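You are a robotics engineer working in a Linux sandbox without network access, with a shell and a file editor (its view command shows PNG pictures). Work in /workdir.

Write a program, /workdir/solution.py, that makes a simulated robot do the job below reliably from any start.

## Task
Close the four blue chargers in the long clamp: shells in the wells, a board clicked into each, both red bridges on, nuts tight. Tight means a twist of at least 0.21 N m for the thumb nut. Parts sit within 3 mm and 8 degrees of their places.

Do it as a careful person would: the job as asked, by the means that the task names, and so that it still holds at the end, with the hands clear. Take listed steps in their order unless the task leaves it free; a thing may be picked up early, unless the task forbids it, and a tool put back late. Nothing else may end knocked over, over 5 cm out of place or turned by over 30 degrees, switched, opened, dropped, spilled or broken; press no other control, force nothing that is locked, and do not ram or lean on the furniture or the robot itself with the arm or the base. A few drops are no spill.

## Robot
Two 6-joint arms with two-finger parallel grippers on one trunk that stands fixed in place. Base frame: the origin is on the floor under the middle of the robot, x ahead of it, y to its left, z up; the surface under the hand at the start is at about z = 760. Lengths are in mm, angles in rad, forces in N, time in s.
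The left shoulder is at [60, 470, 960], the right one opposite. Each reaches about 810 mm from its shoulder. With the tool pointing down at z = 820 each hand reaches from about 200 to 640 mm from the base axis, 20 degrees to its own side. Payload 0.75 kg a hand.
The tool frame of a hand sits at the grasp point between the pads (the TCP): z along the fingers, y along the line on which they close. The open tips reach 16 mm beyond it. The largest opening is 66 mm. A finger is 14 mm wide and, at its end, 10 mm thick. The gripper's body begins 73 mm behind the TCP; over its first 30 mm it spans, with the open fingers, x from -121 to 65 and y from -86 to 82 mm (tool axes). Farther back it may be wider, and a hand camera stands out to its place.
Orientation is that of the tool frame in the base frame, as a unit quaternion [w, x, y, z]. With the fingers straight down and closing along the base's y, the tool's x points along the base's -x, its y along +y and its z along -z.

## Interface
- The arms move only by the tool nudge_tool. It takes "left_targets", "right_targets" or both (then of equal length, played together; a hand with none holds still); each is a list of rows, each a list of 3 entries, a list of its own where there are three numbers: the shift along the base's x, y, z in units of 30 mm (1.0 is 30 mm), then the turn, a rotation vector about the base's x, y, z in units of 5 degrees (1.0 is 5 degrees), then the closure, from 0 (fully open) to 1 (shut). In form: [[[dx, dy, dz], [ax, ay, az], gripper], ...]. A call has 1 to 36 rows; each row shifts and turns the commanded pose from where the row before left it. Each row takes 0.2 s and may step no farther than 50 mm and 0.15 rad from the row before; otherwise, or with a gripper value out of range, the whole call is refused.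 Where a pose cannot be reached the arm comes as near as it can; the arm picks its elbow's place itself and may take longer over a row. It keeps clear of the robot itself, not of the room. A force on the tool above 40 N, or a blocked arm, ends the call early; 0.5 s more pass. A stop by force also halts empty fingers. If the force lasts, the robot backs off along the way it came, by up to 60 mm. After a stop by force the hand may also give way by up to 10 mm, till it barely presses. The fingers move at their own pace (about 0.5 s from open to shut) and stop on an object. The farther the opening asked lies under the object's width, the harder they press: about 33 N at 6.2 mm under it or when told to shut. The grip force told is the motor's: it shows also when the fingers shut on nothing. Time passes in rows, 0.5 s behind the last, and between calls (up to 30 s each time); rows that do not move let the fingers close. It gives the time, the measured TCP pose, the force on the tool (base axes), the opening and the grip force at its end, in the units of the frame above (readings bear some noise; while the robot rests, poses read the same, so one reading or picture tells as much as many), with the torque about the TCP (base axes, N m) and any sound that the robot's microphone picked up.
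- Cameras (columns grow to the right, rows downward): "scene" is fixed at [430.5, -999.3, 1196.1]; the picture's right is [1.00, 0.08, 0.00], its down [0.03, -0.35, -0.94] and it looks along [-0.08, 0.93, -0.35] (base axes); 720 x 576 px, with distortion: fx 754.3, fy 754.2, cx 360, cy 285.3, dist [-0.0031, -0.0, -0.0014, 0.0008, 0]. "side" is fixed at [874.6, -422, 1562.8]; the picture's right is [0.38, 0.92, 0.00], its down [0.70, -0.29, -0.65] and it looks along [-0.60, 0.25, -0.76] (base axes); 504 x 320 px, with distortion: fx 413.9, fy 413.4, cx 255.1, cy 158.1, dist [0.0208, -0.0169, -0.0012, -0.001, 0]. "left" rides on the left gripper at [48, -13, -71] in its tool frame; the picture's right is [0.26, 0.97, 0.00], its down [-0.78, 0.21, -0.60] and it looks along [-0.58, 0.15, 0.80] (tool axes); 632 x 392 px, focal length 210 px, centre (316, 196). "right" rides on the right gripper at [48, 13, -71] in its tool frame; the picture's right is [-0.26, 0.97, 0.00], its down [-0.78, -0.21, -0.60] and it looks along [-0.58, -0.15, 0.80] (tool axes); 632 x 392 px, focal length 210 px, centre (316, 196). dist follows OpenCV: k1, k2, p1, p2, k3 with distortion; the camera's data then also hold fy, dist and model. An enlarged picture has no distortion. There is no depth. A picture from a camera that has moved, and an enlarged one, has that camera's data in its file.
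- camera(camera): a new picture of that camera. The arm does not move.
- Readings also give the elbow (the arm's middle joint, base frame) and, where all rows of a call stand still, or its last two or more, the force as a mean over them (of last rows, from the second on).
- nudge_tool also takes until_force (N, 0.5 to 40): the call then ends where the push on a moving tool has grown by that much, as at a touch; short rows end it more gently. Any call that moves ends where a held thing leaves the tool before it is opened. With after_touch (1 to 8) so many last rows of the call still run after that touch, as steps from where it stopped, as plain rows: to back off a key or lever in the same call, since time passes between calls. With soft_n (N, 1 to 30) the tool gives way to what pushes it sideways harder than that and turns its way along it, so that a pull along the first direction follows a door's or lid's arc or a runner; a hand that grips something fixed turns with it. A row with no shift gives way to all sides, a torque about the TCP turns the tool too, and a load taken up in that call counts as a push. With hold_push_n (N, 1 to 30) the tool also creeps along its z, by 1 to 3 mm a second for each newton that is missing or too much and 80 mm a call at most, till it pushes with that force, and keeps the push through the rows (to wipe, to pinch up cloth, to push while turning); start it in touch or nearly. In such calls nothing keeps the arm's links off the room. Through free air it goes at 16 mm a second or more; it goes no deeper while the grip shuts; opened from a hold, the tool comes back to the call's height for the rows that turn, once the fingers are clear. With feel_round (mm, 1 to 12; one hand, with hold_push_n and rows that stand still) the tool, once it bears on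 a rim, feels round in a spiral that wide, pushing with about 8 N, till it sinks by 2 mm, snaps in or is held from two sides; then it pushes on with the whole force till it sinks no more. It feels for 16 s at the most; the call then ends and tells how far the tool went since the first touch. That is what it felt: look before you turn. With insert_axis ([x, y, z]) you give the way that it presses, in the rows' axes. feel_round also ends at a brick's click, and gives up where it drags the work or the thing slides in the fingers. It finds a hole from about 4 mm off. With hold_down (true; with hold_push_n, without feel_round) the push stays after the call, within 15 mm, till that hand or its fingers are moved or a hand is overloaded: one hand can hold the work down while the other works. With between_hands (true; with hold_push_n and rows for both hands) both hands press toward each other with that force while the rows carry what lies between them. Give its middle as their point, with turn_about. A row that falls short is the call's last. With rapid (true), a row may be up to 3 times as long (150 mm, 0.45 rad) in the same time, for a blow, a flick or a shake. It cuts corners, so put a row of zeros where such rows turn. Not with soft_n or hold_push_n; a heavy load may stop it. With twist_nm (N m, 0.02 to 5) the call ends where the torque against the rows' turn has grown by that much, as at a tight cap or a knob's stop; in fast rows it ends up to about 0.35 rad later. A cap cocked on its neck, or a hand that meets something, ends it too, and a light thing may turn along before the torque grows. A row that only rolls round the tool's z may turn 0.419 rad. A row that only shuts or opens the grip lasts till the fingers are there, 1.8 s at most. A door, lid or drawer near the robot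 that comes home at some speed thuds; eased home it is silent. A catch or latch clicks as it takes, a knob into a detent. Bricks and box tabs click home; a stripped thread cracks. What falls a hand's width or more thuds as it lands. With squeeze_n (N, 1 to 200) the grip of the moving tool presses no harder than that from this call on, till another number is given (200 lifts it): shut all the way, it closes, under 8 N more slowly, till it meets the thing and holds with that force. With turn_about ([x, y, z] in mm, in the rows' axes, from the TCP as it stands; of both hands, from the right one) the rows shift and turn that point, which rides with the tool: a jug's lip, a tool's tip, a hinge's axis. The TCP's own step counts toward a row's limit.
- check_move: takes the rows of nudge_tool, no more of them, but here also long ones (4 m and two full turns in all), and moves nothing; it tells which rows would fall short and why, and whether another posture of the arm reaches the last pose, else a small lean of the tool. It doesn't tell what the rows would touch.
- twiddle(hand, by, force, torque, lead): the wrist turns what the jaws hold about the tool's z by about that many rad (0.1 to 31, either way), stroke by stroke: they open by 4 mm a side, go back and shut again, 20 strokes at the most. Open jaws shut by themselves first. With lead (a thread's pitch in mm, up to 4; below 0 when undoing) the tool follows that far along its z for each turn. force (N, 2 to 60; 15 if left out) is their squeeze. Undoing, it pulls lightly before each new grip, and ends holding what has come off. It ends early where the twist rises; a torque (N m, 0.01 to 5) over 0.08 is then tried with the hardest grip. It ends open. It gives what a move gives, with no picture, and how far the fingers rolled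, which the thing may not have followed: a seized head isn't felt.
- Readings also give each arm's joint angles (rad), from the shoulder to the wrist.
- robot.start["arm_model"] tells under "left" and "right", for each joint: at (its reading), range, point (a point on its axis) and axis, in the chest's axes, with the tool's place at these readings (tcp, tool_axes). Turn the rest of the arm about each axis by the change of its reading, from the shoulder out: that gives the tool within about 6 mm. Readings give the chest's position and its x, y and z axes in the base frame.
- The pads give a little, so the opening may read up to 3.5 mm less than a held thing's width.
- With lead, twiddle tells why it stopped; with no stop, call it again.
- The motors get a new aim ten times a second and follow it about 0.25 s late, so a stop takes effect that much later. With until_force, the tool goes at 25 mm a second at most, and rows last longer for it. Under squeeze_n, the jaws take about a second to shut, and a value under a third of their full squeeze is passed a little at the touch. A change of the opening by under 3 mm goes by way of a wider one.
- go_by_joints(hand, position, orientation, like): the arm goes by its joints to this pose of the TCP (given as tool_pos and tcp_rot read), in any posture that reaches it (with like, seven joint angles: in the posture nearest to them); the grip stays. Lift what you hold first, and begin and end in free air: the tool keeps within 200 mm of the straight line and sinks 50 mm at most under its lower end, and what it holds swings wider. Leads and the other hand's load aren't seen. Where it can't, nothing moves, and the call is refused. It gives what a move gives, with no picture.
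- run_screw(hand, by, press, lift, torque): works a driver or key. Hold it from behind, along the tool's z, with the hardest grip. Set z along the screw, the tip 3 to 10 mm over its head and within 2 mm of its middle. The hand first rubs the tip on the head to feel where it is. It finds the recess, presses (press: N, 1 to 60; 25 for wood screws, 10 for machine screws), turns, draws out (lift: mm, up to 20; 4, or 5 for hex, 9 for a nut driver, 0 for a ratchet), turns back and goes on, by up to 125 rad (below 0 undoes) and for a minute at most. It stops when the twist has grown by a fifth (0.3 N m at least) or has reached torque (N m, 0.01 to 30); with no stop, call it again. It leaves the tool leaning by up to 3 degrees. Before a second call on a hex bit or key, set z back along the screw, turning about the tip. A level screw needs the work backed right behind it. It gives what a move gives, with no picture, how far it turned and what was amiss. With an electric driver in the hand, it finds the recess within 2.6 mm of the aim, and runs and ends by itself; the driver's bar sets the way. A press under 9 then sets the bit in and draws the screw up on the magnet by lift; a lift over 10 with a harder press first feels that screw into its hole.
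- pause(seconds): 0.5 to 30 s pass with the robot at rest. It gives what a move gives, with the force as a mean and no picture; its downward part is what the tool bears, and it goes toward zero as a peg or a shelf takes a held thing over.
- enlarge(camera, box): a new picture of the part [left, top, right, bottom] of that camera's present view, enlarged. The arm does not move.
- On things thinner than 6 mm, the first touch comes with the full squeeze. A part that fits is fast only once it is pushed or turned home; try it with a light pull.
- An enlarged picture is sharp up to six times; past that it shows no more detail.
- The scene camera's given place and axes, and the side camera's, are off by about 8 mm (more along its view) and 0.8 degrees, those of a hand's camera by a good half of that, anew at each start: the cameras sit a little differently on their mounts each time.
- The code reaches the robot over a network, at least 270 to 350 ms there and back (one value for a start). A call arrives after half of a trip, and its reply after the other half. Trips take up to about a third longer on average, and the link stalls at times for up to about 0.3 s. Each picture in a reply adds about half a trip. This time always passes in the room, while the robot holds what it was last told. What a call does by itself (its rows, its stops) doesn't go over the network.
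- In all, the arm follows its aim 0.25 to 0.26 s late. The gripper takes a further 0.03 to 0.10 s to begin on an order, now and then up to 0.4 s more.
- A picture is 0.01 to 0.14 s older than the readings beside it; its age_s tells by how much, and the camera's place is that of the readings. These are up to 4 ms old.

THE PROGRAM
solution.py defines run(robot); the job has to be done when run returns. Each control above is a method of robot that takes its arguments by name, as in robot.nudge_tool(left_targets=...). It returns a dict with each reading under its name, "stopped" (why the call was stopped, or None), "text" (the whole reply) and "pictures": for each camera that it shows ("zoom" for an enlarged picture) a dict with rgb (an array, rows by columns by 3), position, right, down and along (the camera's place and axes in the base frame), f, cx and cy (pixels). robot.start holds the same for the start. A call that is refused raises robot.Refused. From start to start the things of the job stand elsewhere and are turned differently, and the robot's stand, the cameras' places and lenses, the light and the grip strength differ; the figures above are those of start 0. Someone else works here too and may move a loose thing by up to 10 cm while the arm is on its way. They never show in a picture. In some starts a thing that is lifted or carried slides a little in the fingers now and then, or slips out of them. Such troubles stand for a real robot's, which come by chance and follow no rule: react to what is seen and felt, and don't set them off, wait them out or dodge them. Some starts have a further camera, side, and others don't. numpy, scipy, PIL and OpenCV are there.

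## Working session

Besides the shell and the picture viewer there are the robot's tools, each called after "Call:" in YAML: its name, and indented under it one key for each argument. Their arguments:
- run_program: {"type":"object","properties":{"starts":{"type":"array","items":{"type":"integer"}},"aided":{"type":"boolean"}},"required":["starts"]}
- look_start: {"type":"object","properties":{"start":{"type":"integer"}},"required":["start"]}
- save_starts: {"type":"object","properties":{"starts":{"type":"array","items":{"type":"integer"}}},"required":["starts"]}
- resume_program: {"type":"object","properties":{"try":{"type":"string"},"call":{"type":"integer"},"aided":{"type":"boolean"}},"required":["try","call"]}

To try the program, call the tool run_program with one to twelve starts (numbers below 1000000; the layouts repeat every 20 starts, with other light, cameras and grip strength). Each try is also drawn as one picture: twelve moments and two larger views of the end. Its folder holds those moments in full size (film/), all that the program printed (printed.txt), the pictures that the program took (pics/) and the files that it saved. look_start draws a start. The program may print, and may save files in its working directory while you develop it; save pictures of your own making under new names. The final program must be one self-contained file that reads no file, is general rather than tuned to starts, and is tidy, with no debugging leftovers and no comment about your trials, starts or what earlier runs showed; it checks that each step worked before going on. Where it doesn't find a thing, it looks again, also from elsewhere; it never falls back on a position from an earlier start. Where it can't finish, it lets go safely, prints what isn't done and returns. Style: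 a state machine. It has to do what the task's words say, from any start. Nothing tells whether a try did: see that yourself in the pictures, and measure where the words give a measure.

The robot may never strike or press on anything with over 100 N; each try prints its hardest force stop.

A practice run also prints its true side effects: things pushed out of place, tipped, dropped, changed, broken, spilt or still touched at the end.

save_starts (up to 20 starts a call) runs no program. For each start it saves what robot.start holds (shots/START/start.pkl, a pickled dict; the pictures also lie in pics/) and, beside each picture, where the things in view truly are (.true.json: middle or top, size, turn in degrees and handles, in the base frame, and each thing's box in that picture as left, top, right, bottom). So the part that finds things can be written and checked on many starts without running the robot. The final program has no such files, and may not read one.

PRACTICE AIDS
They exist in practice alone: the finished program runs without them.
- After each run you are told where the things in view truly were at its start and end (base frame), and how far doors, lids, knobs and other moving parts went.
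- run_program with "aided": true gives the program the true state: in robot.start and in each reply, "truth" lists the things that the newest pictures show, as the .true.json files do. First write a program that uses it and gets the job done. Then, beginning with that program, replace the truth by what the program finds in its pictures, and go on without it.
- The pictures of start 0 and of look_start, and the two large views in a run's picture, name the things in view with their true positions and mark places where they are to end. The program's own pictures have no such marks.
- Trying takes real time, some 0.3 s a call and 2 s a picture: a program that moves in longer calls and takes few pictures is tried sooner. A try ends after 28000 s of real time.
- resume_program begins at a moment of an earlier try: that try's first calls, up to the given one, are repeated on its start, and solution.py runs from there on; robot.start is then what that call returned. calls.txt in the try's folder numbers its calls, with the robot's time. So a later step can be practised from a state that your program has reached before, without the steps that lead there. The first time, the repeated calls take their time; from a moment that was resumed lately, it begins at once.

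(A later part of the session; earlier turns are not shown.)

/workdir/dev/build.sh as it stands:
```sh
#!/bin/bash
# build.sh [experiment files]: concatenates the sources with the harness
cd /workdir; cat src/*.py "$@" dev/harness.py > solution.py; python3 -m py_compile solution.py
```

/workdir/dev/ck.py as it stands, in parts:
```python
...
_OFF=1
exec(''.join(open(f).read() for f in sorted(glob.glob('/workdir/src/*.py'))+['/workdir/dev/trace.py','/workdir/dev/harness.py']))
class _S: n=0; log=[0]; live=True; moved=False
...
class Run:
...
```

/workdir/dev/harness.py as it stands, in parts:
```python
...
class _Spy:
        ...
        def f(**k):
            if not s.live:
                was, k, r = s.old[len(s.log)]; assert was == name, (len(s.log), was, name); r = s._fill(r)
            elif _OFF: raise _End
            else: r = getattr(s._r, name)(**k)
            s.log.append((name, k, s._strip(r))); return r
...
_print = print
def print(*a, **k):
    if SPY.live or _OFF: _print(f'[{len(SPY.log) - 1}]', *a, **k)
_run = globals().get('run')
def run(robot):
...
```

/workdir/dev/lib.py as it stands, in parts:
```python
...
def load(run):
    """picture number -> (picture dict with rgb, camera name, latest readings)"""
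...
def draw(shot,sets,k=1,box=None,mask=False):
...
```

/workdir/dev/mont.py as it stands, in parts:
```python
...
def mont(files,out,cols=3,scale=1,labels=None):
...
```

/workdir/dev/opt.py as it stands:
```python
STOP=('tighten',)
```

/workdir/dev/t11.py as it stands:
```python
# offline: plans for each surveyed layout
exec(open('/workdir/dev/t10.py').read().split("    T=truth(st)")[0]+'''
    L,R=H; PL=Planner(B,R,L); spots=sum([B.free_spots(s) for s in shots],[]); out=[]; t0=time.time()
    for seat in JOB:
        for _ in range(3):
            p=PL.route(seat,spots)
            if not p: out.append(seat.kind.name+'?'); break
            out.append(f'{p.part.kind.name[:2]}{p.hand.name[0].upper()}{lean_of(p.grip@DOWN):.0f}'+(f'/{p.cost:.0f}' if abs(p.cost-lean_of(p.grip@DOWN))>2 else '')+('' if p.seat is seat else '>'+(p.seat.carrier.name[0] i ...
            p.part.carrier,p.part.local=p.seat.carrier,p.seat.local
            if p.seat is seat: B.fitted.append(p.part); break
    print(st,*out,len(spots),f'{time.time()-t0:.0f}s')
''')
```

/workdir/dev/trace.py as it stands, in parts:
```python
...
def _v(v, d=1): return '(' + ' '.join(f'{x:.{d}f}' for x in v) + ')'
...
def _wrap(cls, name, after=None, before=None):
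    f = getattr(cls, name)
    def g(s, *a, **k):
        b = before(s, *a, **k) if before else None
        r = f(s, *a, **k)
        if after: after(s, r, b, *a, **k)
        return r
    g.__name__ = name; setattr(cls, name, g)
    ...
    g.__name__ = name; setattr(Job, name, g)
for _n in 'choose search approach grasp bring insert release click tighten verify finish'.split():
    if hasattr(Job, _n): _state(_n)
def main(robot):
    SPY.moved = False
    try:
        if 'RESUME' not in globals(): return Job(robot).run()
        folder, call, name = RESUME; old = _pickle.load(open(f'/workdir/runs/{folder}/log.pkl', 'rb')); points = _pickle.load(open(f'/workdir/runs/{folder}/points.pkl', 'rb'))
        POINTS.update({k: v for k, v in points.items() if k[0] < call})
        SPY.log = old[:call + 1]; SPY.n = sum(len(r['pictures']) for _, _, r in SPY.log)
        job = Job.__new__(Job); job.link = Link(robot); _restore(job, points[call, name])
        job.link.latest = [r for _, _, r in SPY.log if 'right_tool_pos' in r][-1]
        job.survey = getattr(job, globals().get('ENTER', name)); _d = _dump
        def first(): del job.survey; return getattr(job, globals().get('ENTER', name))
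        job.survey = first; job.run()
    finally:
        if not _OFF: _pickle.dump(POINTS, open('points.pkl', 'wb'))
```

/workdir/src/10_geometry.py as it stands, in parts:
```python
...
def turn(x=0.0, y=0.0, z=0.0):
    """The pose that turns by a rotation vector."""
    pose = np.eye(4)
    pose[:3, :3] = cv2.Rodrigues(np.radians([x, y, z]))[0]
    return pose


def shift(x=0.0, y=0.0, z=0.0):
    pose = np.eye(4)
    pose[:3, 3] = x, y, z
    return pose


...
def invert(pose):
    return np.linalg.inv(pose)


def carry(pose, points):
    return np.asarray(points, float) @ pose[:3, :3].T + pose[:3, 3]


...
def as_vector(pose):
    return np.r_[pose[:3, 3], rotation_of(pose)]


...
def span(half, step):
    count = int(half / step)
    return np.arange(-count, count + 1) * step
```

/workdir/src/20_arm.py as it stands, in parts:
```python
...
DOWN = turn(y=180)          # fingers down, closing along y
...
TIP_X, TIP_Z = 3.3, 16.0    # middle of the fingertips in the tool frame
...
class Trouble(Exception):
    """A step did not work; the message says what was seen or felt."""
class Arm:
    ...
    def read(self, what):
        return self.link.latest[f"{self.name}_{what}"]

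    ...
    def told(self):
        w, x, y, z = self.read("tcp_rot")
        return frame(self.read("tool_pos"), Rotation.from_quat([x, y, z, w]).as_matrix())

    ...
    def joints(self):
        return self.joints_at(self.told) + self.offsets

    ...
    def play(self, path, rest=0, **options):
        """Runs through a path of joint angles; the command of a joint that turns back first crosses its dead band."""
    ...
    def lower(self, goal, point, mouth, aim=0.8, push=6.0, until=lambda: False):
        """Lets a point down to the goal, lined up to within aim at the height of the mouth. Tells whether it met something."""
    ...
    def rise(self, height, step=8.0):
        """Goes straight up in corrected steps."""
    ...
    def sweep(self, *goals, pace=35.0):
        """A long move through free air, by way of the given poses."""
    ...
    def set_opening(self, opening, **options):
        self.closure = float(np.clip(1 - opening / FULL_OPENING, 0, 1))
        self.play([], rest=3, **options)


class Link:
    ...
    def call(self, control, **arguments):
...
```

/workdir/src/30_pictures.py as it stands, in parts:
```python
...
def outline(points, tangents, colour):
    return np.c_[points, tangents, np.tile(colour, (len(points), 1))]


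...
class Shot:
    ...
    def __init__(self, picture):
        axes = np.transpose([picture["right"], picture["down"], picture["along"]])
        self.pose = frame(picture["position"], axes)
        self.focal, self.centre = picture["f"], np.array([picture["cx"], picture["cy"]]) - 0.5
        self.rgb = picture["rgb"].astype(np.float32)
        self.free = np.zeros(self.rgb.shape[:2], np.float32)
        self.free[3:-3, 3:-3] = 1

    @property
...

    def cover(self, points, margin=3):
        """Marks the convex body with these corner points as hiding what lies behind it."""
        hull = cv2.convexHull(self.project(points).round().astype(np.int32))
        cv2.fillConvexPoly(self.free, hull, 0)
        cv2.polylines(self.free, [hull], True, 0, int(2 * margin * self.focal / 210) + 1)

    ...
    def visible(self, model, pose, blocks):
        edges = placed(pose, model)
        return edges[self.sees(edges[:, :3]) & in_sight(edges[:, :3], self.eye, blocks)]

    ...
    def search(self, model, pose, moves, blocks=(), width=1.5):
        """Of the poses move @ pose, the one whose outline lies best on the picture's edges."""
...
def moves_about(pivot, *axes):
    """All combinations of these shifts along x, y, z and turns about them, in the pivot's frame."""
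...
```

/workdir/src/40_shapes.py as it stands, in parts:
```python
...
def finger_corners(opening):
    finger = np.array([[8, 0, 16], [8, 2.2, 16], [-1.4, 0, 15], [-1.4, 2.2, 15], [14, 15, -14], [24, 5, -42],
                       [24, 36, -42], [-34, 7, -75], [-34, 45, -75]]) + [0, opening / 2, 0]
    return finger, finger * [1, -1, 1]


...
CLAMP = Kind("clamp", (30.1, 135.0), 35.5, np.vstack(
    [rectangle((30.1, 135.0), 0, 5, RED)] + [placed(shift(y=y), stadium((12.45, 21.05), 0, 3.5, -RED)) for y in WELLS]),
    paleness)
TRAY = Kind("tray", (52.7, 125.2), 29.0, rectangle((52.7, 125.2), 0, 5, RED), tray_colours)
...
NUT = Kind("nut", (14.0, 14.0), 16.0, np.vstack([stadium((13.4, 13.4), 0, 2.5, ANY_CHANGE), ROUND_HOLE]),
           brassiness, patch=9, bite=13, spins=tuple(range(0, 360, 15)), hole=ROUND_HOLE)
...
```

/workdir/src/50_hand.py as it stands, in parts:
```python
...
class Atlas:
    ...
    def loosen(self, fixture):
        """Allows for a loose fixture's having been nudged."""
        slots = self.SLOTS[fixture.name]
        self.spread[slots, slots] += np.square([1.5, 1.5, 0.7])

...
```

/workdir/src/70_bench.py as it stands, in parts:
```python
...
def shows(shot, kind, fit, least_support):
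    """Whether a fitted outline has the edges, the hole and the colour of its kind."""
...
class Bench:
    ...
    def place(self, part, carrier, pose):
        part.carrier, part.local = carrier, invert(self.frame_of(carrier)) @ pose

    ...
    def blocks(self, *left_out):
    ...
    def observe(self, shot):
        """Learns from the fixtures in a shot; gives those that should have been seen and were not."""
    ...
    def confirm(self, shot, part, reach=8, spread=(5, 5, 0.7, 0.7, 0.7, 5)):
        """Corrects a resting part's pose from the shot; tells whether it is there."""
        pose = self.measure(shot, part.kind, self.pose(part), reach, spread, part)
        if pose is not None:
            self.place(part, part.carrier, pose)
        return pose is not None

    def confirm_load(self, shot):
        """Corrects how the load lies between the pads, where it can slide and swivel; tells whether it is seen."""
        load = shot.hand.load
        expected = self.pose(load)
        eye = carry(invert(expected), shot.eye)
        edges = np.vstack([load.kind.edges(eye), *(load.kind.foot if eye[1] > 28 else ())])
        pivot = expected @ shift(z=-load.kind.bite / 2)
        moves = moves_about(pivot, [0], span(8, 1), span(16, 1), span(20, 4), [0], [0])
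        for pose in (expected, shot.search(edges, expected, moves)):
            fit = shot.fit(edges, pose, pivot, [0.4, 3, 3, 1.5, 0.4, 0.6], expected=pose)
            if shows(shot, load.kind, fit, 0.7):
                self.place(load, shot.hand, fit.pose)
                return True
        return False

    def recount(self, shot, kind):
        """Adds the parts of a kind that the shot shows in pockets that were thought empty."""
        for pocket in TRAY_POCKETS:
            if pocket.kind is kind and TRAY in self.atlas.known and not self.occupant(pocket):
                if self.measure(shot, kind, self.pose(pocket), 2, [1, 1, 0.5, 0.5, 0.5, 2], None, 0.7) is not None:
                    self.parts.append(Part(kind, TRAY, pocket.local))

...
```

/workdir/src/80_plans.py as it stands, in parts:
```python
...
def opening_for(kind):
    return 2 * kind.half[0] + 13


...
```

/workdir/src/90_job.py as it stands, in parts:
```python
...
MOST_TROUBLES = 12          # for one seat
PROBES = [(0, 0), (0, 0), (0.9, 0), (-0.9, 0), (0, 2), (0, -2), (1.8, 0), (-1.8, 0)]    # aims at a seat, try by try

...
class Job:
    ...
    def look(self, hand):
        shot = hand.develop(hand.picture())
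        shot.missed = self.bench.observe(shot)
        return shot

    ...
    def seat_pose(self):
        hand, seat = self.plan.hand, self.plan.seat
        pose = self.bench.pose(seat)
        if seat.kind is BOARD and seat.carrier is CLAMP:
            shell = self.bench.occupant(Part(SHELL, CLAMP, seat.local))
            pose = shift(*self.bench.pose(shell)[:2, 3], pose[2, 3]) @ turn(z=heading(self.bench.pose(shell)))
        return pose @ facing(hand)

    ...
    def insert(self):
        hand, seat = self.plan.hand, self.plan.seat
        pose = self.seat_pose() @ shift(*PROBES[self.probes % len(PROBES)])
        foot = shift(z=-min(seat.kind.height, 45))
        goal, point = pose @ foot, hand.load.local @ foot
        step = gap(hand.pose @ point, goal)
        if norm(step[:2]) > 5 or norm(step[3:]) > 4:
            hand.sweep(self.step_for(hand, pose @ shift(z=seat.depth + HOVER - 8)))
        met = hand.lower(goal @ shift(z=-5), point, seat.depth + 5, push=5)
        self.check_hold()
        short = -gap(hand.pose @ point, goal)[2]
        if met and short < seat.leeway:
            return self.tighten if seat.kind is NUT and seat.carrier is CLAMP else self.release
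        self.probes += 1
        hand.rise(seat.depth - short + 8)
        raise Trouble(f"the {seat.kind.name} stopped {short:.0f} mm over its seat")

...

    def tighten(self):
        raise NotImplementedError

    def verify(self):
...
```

```bash
cd /workdir; python3 - <<'E'
import re
p='src/70_bench.py'; s=open(p).read()
a=s.index("    def confirm_load"); b=s.index("    def recount")
s=s[:a]+'''    def confirm_load(self, shot):
        """Corrects how the load lies between the pads, where it can slide and swivel; tells whether it is seen."""
        hand, kind, expected = shot.hand, shot.hand.load.kind, self.pose(shot.hand.load)
        shot.uncover()
        shot.cover(carry(shot.tool, finger_corners(hand.opening)[hand.side < 0]), margin=0.5)
        edges, pivot, spread = kind.edges(carry(invert(expected), shot.eye)), expected @ shift(z=-6), [0.4, 5, 5, 8, 0.4, 0.6]
        pose = shot.search(edges, expected, moves_about(pivot, [0], span(8, 1), span(16, 1), span(20, 4), [0], [0]))
        fit = shot.fit(edges, pose, pivot, spread, expected=expected)
        if len(kind.foot) and carry(invert(fit.pose), shot.eye)[1] > 28:
            fit = shot.fit(np.vstack([edges, kind.foot]), fit.pose, pivot, spread, reaches=(7, 4, 3, 2), expected=expected)
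        seen = shows(shot, kind, fit, 0.6)
        if seen:
            self.place(hand.load, hand, fit.pose)
        return seen

'''+s[b:]
open(p,'w').write(s)
p='src/30_pictures.py'; s=open(p).read()
s=s.replace('''        self.free = np.zeros(self.rgb.shape[:2], np.float32)
        self.free[3:-3, 3:-3] = 1
''','''        self.free = np.zeros(self.rgb.shape[:2], np.float32)
        self.uncover()
''').replace('''    def cover(self''','''    def uncover(self):
        self.free[3:-3, 3:-3] = 1

    def cover(self''')
open(p,'w').write(s)
p='src/50_hand.py'; s=open(p).read()
s=s.replace("np.square([1.5, 1.5, 0.7])","np.square([3, 3, 1.5])")
open(p,'w').write(s)
E
cat > dev/v12.py <<'E'
exec(open('/workdir/dev/ck.py').read())
run=sys.argv[1]; r=Run(run); ims=[]
for n in map(int,sys.argv[2:]):
    job,shot=r.shot(n,False); b=job.bench; b.atlas.loosen(TRAY); T0=b.atlas.pose(TRAY)
    e0=shot.visible(b.outline(TRAY),T0,b.blocks())
    m=b.observe(shot); print(n,[f.name for f in m],len(e0),_v(as_vector(invert(T0)@b.atlas.pose(TRAY))),shot.last.support)
    ims.append(draw(shot,[e0,shot.visible(b.outline(TRAY),b.atlas.pose(TRAY),b.blocks())],1.5))
mont(ims,'/workdir/tmp/m.png',2)
E
grep -n "missed" runs/019_start*/printed.txt | cut -c1-200; python3 dev/v12.py 019_start8 38 39
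```

```text
runs/019_start12/printed.txt:2:[10]    confirm p9 shell True s1.00/46 moved (2.3 0.7 -0.9 0.3 -0.0 -0.2) at (29.3 -89.3 32.1) missed tray
runs/019_start12/printed.txt:6:[47]    confirm p11 shell True s1.00/46 moved (0.2 -0.1 -2.6 0.5 -0.5 0.0) at (-0.1 29.7 23.4) missed clamp
runs/019_start12/printed.txt:8:[49]    confirm p12 shell True s1.00/46 moved (4.6 1.6 -1.0 0.3 0.0 0.8) at (31.6 -28.4 32.0) missed tray
runs/019_start12/printed.txt:23:[134]    confirm p19 shell True s1.00/46 moved (0.8 3.0 -0.3 -0.1 -0.0 1.4) at (27.8 93.0 32.7) missed tray
runs/019_start12/printed.txt:25:[149]    load p20 True s0.89/43 slid (-0.1 -0.4 -7.0 0.6 -0.0 -0.1) w19.5 missed tray
runs/019_start12/printed.txt:28:[160]    load p21 True s0.89/42 slid (-0.1 -0.2 0.0 0.2 -0.0 -0.1) w19.5 missed tray
runs/019_start12/printed.txt:31:[166]    load p22 True s0.91/41 slid (0.1 0.1 0.3 -0.2 -0.0 -0.0) w19.5 missed tray
runs/019_start12/printed.txt:34:[177]    load p23 True s0.88/42 slid (0.0 -0.1 0.2 0.1 -0.0 0.0) w19.5 missed tray
runs/019_start12/printed.txt:37:[193]    load p24 True s0.91/42 slid (-0.3 0.0 0.1 -0.1 -0.1 -0.0) w19.5 missed tray
runs/019_start12/printed.txt:40:[205]    load p25 True s0.88/42 slid (-0.3 -0.0 -0.4 -0.3 -0.1 0.0) w19.5 missed tray
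runs/019_start12/printed.txt:43:[217]    load p26 True s0.89/41 slid (0.7 -0.1 0.1 -0.1 0.0 -0.0) w19.5 missed tray
runs/019_start12/printed.txt:46:[229]    load p27 True s0.88/41 slid (0.1 0.1 -0.0 0.0 -0.0 0.0) w19.5 missed tray
runs/019_start12/printed.txt:49:[244]    load p28 True s0.89/42 slid (-0.1 -0.1 -0.2 -0.4 -0.0 -0.0) w19.5 missed tray
runs/019_start5/printed.txt:2:[10]    confirm p9 shell False s0.37/46 moved (0.0 0.0 0.0 0.0 0.0 -0.0) at (27.0 -90.0 33.0) missed tray
runs/019_start8/printed.txt:65:[450]    load p38 True s0.94/72 slid (0.1 -1.1 -2.8 -0.1 0.0 -0.3) w21.0 missed tray
[0] 38 ['tray'] 155 (-0.0 0.0 0.0 0.0 0.0 0.0) 0.559633605705207
[0] 39 ['tray'] 217 (-0.0 0.0 0.0 0.0 0.0 0.0) 0.48628904213865204
```

```bash
cd /workdir; time python3 dev/t11.py 006_start2{0,1,2,3,4,5,6,7,8,9}
```

```text
20 shR0 shR0 shR0/5 shR20 boR0 boR0 boR0 boR4/7 brR0 brR0/40 nuR0 nuR0 456 16s
21 shR0 shR16/18 shL0/14>t shR0 shL0/14>t shR0 boR0 boR12 boL0/14>t boR0 boL0/14>t boR0 brR0 brL0/28>t brR0/14 nuR0 nuR0 693 10s
22 shR16/21 shR36 shL16/36>t shR16/21 shL12/36>t shR16/21 boR8 boL0/22>t boR8 boL0/22>t boR8 boL0/22>t boR8 brR0 brL8/37>t brR12/23 nuR0 nuR12/28>m nuR0 482 9s
23 shR0 shR0 shR0 shR4 boR0 boR0 boR0 boR0 brL0/28>t brR0/14 brR0/40 nuR0 nuR0 456 22s
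24 shR4 shR20/23 shL16/39>t shR20/23 shL16/39>t shR20/23 boR0 boR8 boL4/22>t boR8 boL4/22>t boR8 brR0 brR4 nuR0 nuR8/29>m nuR0 607 6s
25 shR20/24 shL0/38>t shR20/24 shL0/38>t shR20/24 shL0/38>t shR20/24 boR8/10 boL0/24>t boR8/10 boL0/24>t boR8/10 boL0/24>t boR8/10 brR0 brR12/18 nuR0 nuR0 623 5s
26 shR0/5 shR20 shR36/38 shell? boR0 boR4 boR20/22 boL16/38>t boR20/22 brR0 brR32/40 nuR0 nuR0 347 6s
27 shR32 shL8/48>t shR32 shL8/48>t shR32 shL8/48>t shR32 boR16/20 boL0/34>t boR16/20 boL0/34>t boR16/20 boL0/34>t boR16/20 brR0 brR0/10 nuR0 nuR16/62>m nuR0 608 6s
28 shR0 shR0 shR0 shR12/17 boR0 boR0 boR0 boR8/10 brR0 brL0/28>t brR0/14 nuR0 nuR0 508 10s
29 shL32/56>c shR0/6 shL32/56>c shR0/6 shL32/56>c shR0/6 shL32/38 boR28 boL0/42>t boR28 boL0/42>t boR28 boL0/42>t boR28 brL28/45>m brR0 bridge? nuR0 nuR0 619 5s
real	3m25.963s
user	3m46.942s
sys	0m3.898s
```

```bash
cd /workdir; python3 - <<'E'
p='src/90_job.py'; s=open(p).read()
s=s.replace('''    def tighten(self):
        raise NotImplementedError
''','''    def screw(self):
        """Spins the nut down its stud, some turns at a time, until the twist rises."""
        hand = self.plan.hand
        reply = self.link.call("twiddle", hand=hand.name, by=10, force=15, torque=TWIST, lead=PITCH)
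        hand.lead = np.zeros(6)
        hand.set_opening(opening_for(NUT) + 3)
        nut = self.plan.part
        if not self.bench.confirm(self.look(hand), nut, 3, (1, 1, 3, 1, 1, 0.1)):
            raise Trouble("the nut is not seen on its stud")
        self.straddle_nut(-70 if not reply["stopped"] else 0)
        return self.tighten if reply["stopped"] else self.screw

    def straddle_nut(self, spin):
        hand, tips = self.plan.hand, shift(z=TIP_Z)
        over = self.plan.part.local[2, 3] - self.plan.seat.local[2, 3]
        goal = self.seat_pose() @ shift(z=over - 11) @ turn(z=spin - 90) @ DOWN
        hand.sweep(shift(z=6) @ goal @ invert(tips))
        hand.lower(goal, tips, 3)

    def tighten(self):
        """Turns the nut on in small steps, reading the twist."""
        hand = self.plan.hand

        def roll(angle):
            hand.play([hand.joints + [0, 0, 0, 0, 0, angle]], rest=2)
            return hand.told[:3, 2] @ hand.read("ft_torque")

        friction = [roll(0.012) for _ in range(4)]
        hand.set_opening(0, squeeze_n=200)
        twists = []
        for _ in range(30):
            hand.lead[5] += 0.008
            hand.play([hand.joints], rest=2)
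            twists.append((round(hand.joints[5], 3), round(hand.lead[5], 3), round(-hand.told[:3, 2] @ hand.read("ft_torque"), 2)))
            if twists[-1][2] > 0.36:
                break
        print("twists", np.round(friction, 2), *[tuple(map(float, t)) for t in twists])
        hand.lead = np.zeros(6)
        hand.play([hand.joints], rest=1)
        hand.set_opening(opening_for(NUT) + 3)
        hand.rise(30, step=12)
        return self.verify
''')
s=s.replace('''            return self.tighten if seat.kind is NUT and seat.carrier is CLAMP else self.release
''','''            if seat.kind is NUT and seat.carrier is CLAMP:
                part, hand.load = hand.load, None
                self.bench.place(part, CLAMP, self.seat_pose() @ shift(z=short))
                return self.screw
            return self.release
''')
s=s.replace('''PROBES =''','''PITCH, TWIST = 1.25, 0.3
PROBES =''')
open(p,'w').write(s)
E
sed -n '/def play/,/def steer/p' src/20_arm.py | head -8
```

```text
    def play(self, path, rest=0, **options):
        """Runs through a path of joint angles; the command of a joint that turns back first crosses its dead band."""
        last, rows = self.joints, []
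        commanded = self.pose_at(last - self.offsets + self.lead)
        for joints in path:
            way = np.clip((joints - last) / 0.002, -1, 1)
            self.lead = self.lead + abs(way) * (np.sign(way) * self.dead_band(self.pose_at(joints)) - self.lead)
            aim = self.pose_at(joints - self.offsets + self.lead)
```

```bash
cd /workdir; python3 - <<'E'
p='src/90_job.py'; s=open(p).read()
a=s.index("        def roll(angle):"); b=s.index("        hand.set_opening(opening_for(NUT) + 3)\n        hand.rise(30")
s=s[:a]+'''        def roll(angle):
            hand.play([hand.joints + [0, 0, 0, 0, 0, angle]], rest=2)
            return round(-hand.told[:3, 2] @ hand.read("ft_torque"), 2)

        friction = [roll(0.012) for _ in range(4)]
        hand.set_opening(0, squeeze_n=200)
        twists, start = [], hand.joints[5]
        for _ in range(30):
            twists.append((roll(0.01), round(hand.joints[5] - start, 3)))
            if twists[-1][0] > 0.36:
                break
        print("twists", np.round(friction, 2), *[tuple(map(float, t)) for t in twists])
'''+s[b:]
open(p,'w').write(s)
p='dev/harness.py'; s=open(p).read()
s=s.replace('''    if SPY.live or _OFF: _print(f'[{len(SPY.log) - 1}]', *a, **k)
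''','''    if _OFF: return _print(*a, **k)
    if not SPY.live: return
    with open('trace.txt', 'a') as f: _print(f'[{len(SPY.log) - 1}]', *a, file=f)
    if str(a[0]).startswith(('Trouble', 'Not', 'Done')): _print(f'[{len(SPY.log) - 1}]', ' '.join(map(str, a))[:110])
''')
open(p,'w').write(s)
p='dev/trace.py'; s=open(p).read()
s=s.replace("click tighten verify","click screw tighten verify")
s=s.replace("def main(robot):",'''def _call_after(s, r, b, control, **k):
    if control == 'twiddle': print('   twiddle', k['by'], {x: r.get(x) for x in ('fingers rolled', 'strokes', 'stopped', 'heard', 'right_width', 't')})
    elif r.get('heard') and r['heard'] != 'snap': print('   heard', r['heard'])
_wrap(Link, 'call', _call_after)
def main(robot):''')
open(p,'w').write(s)
E
echo "STOP=()" > dev/opt.py; dev/build.sh dev/opt.py dev/trace.py
```

```text
(no output)
```

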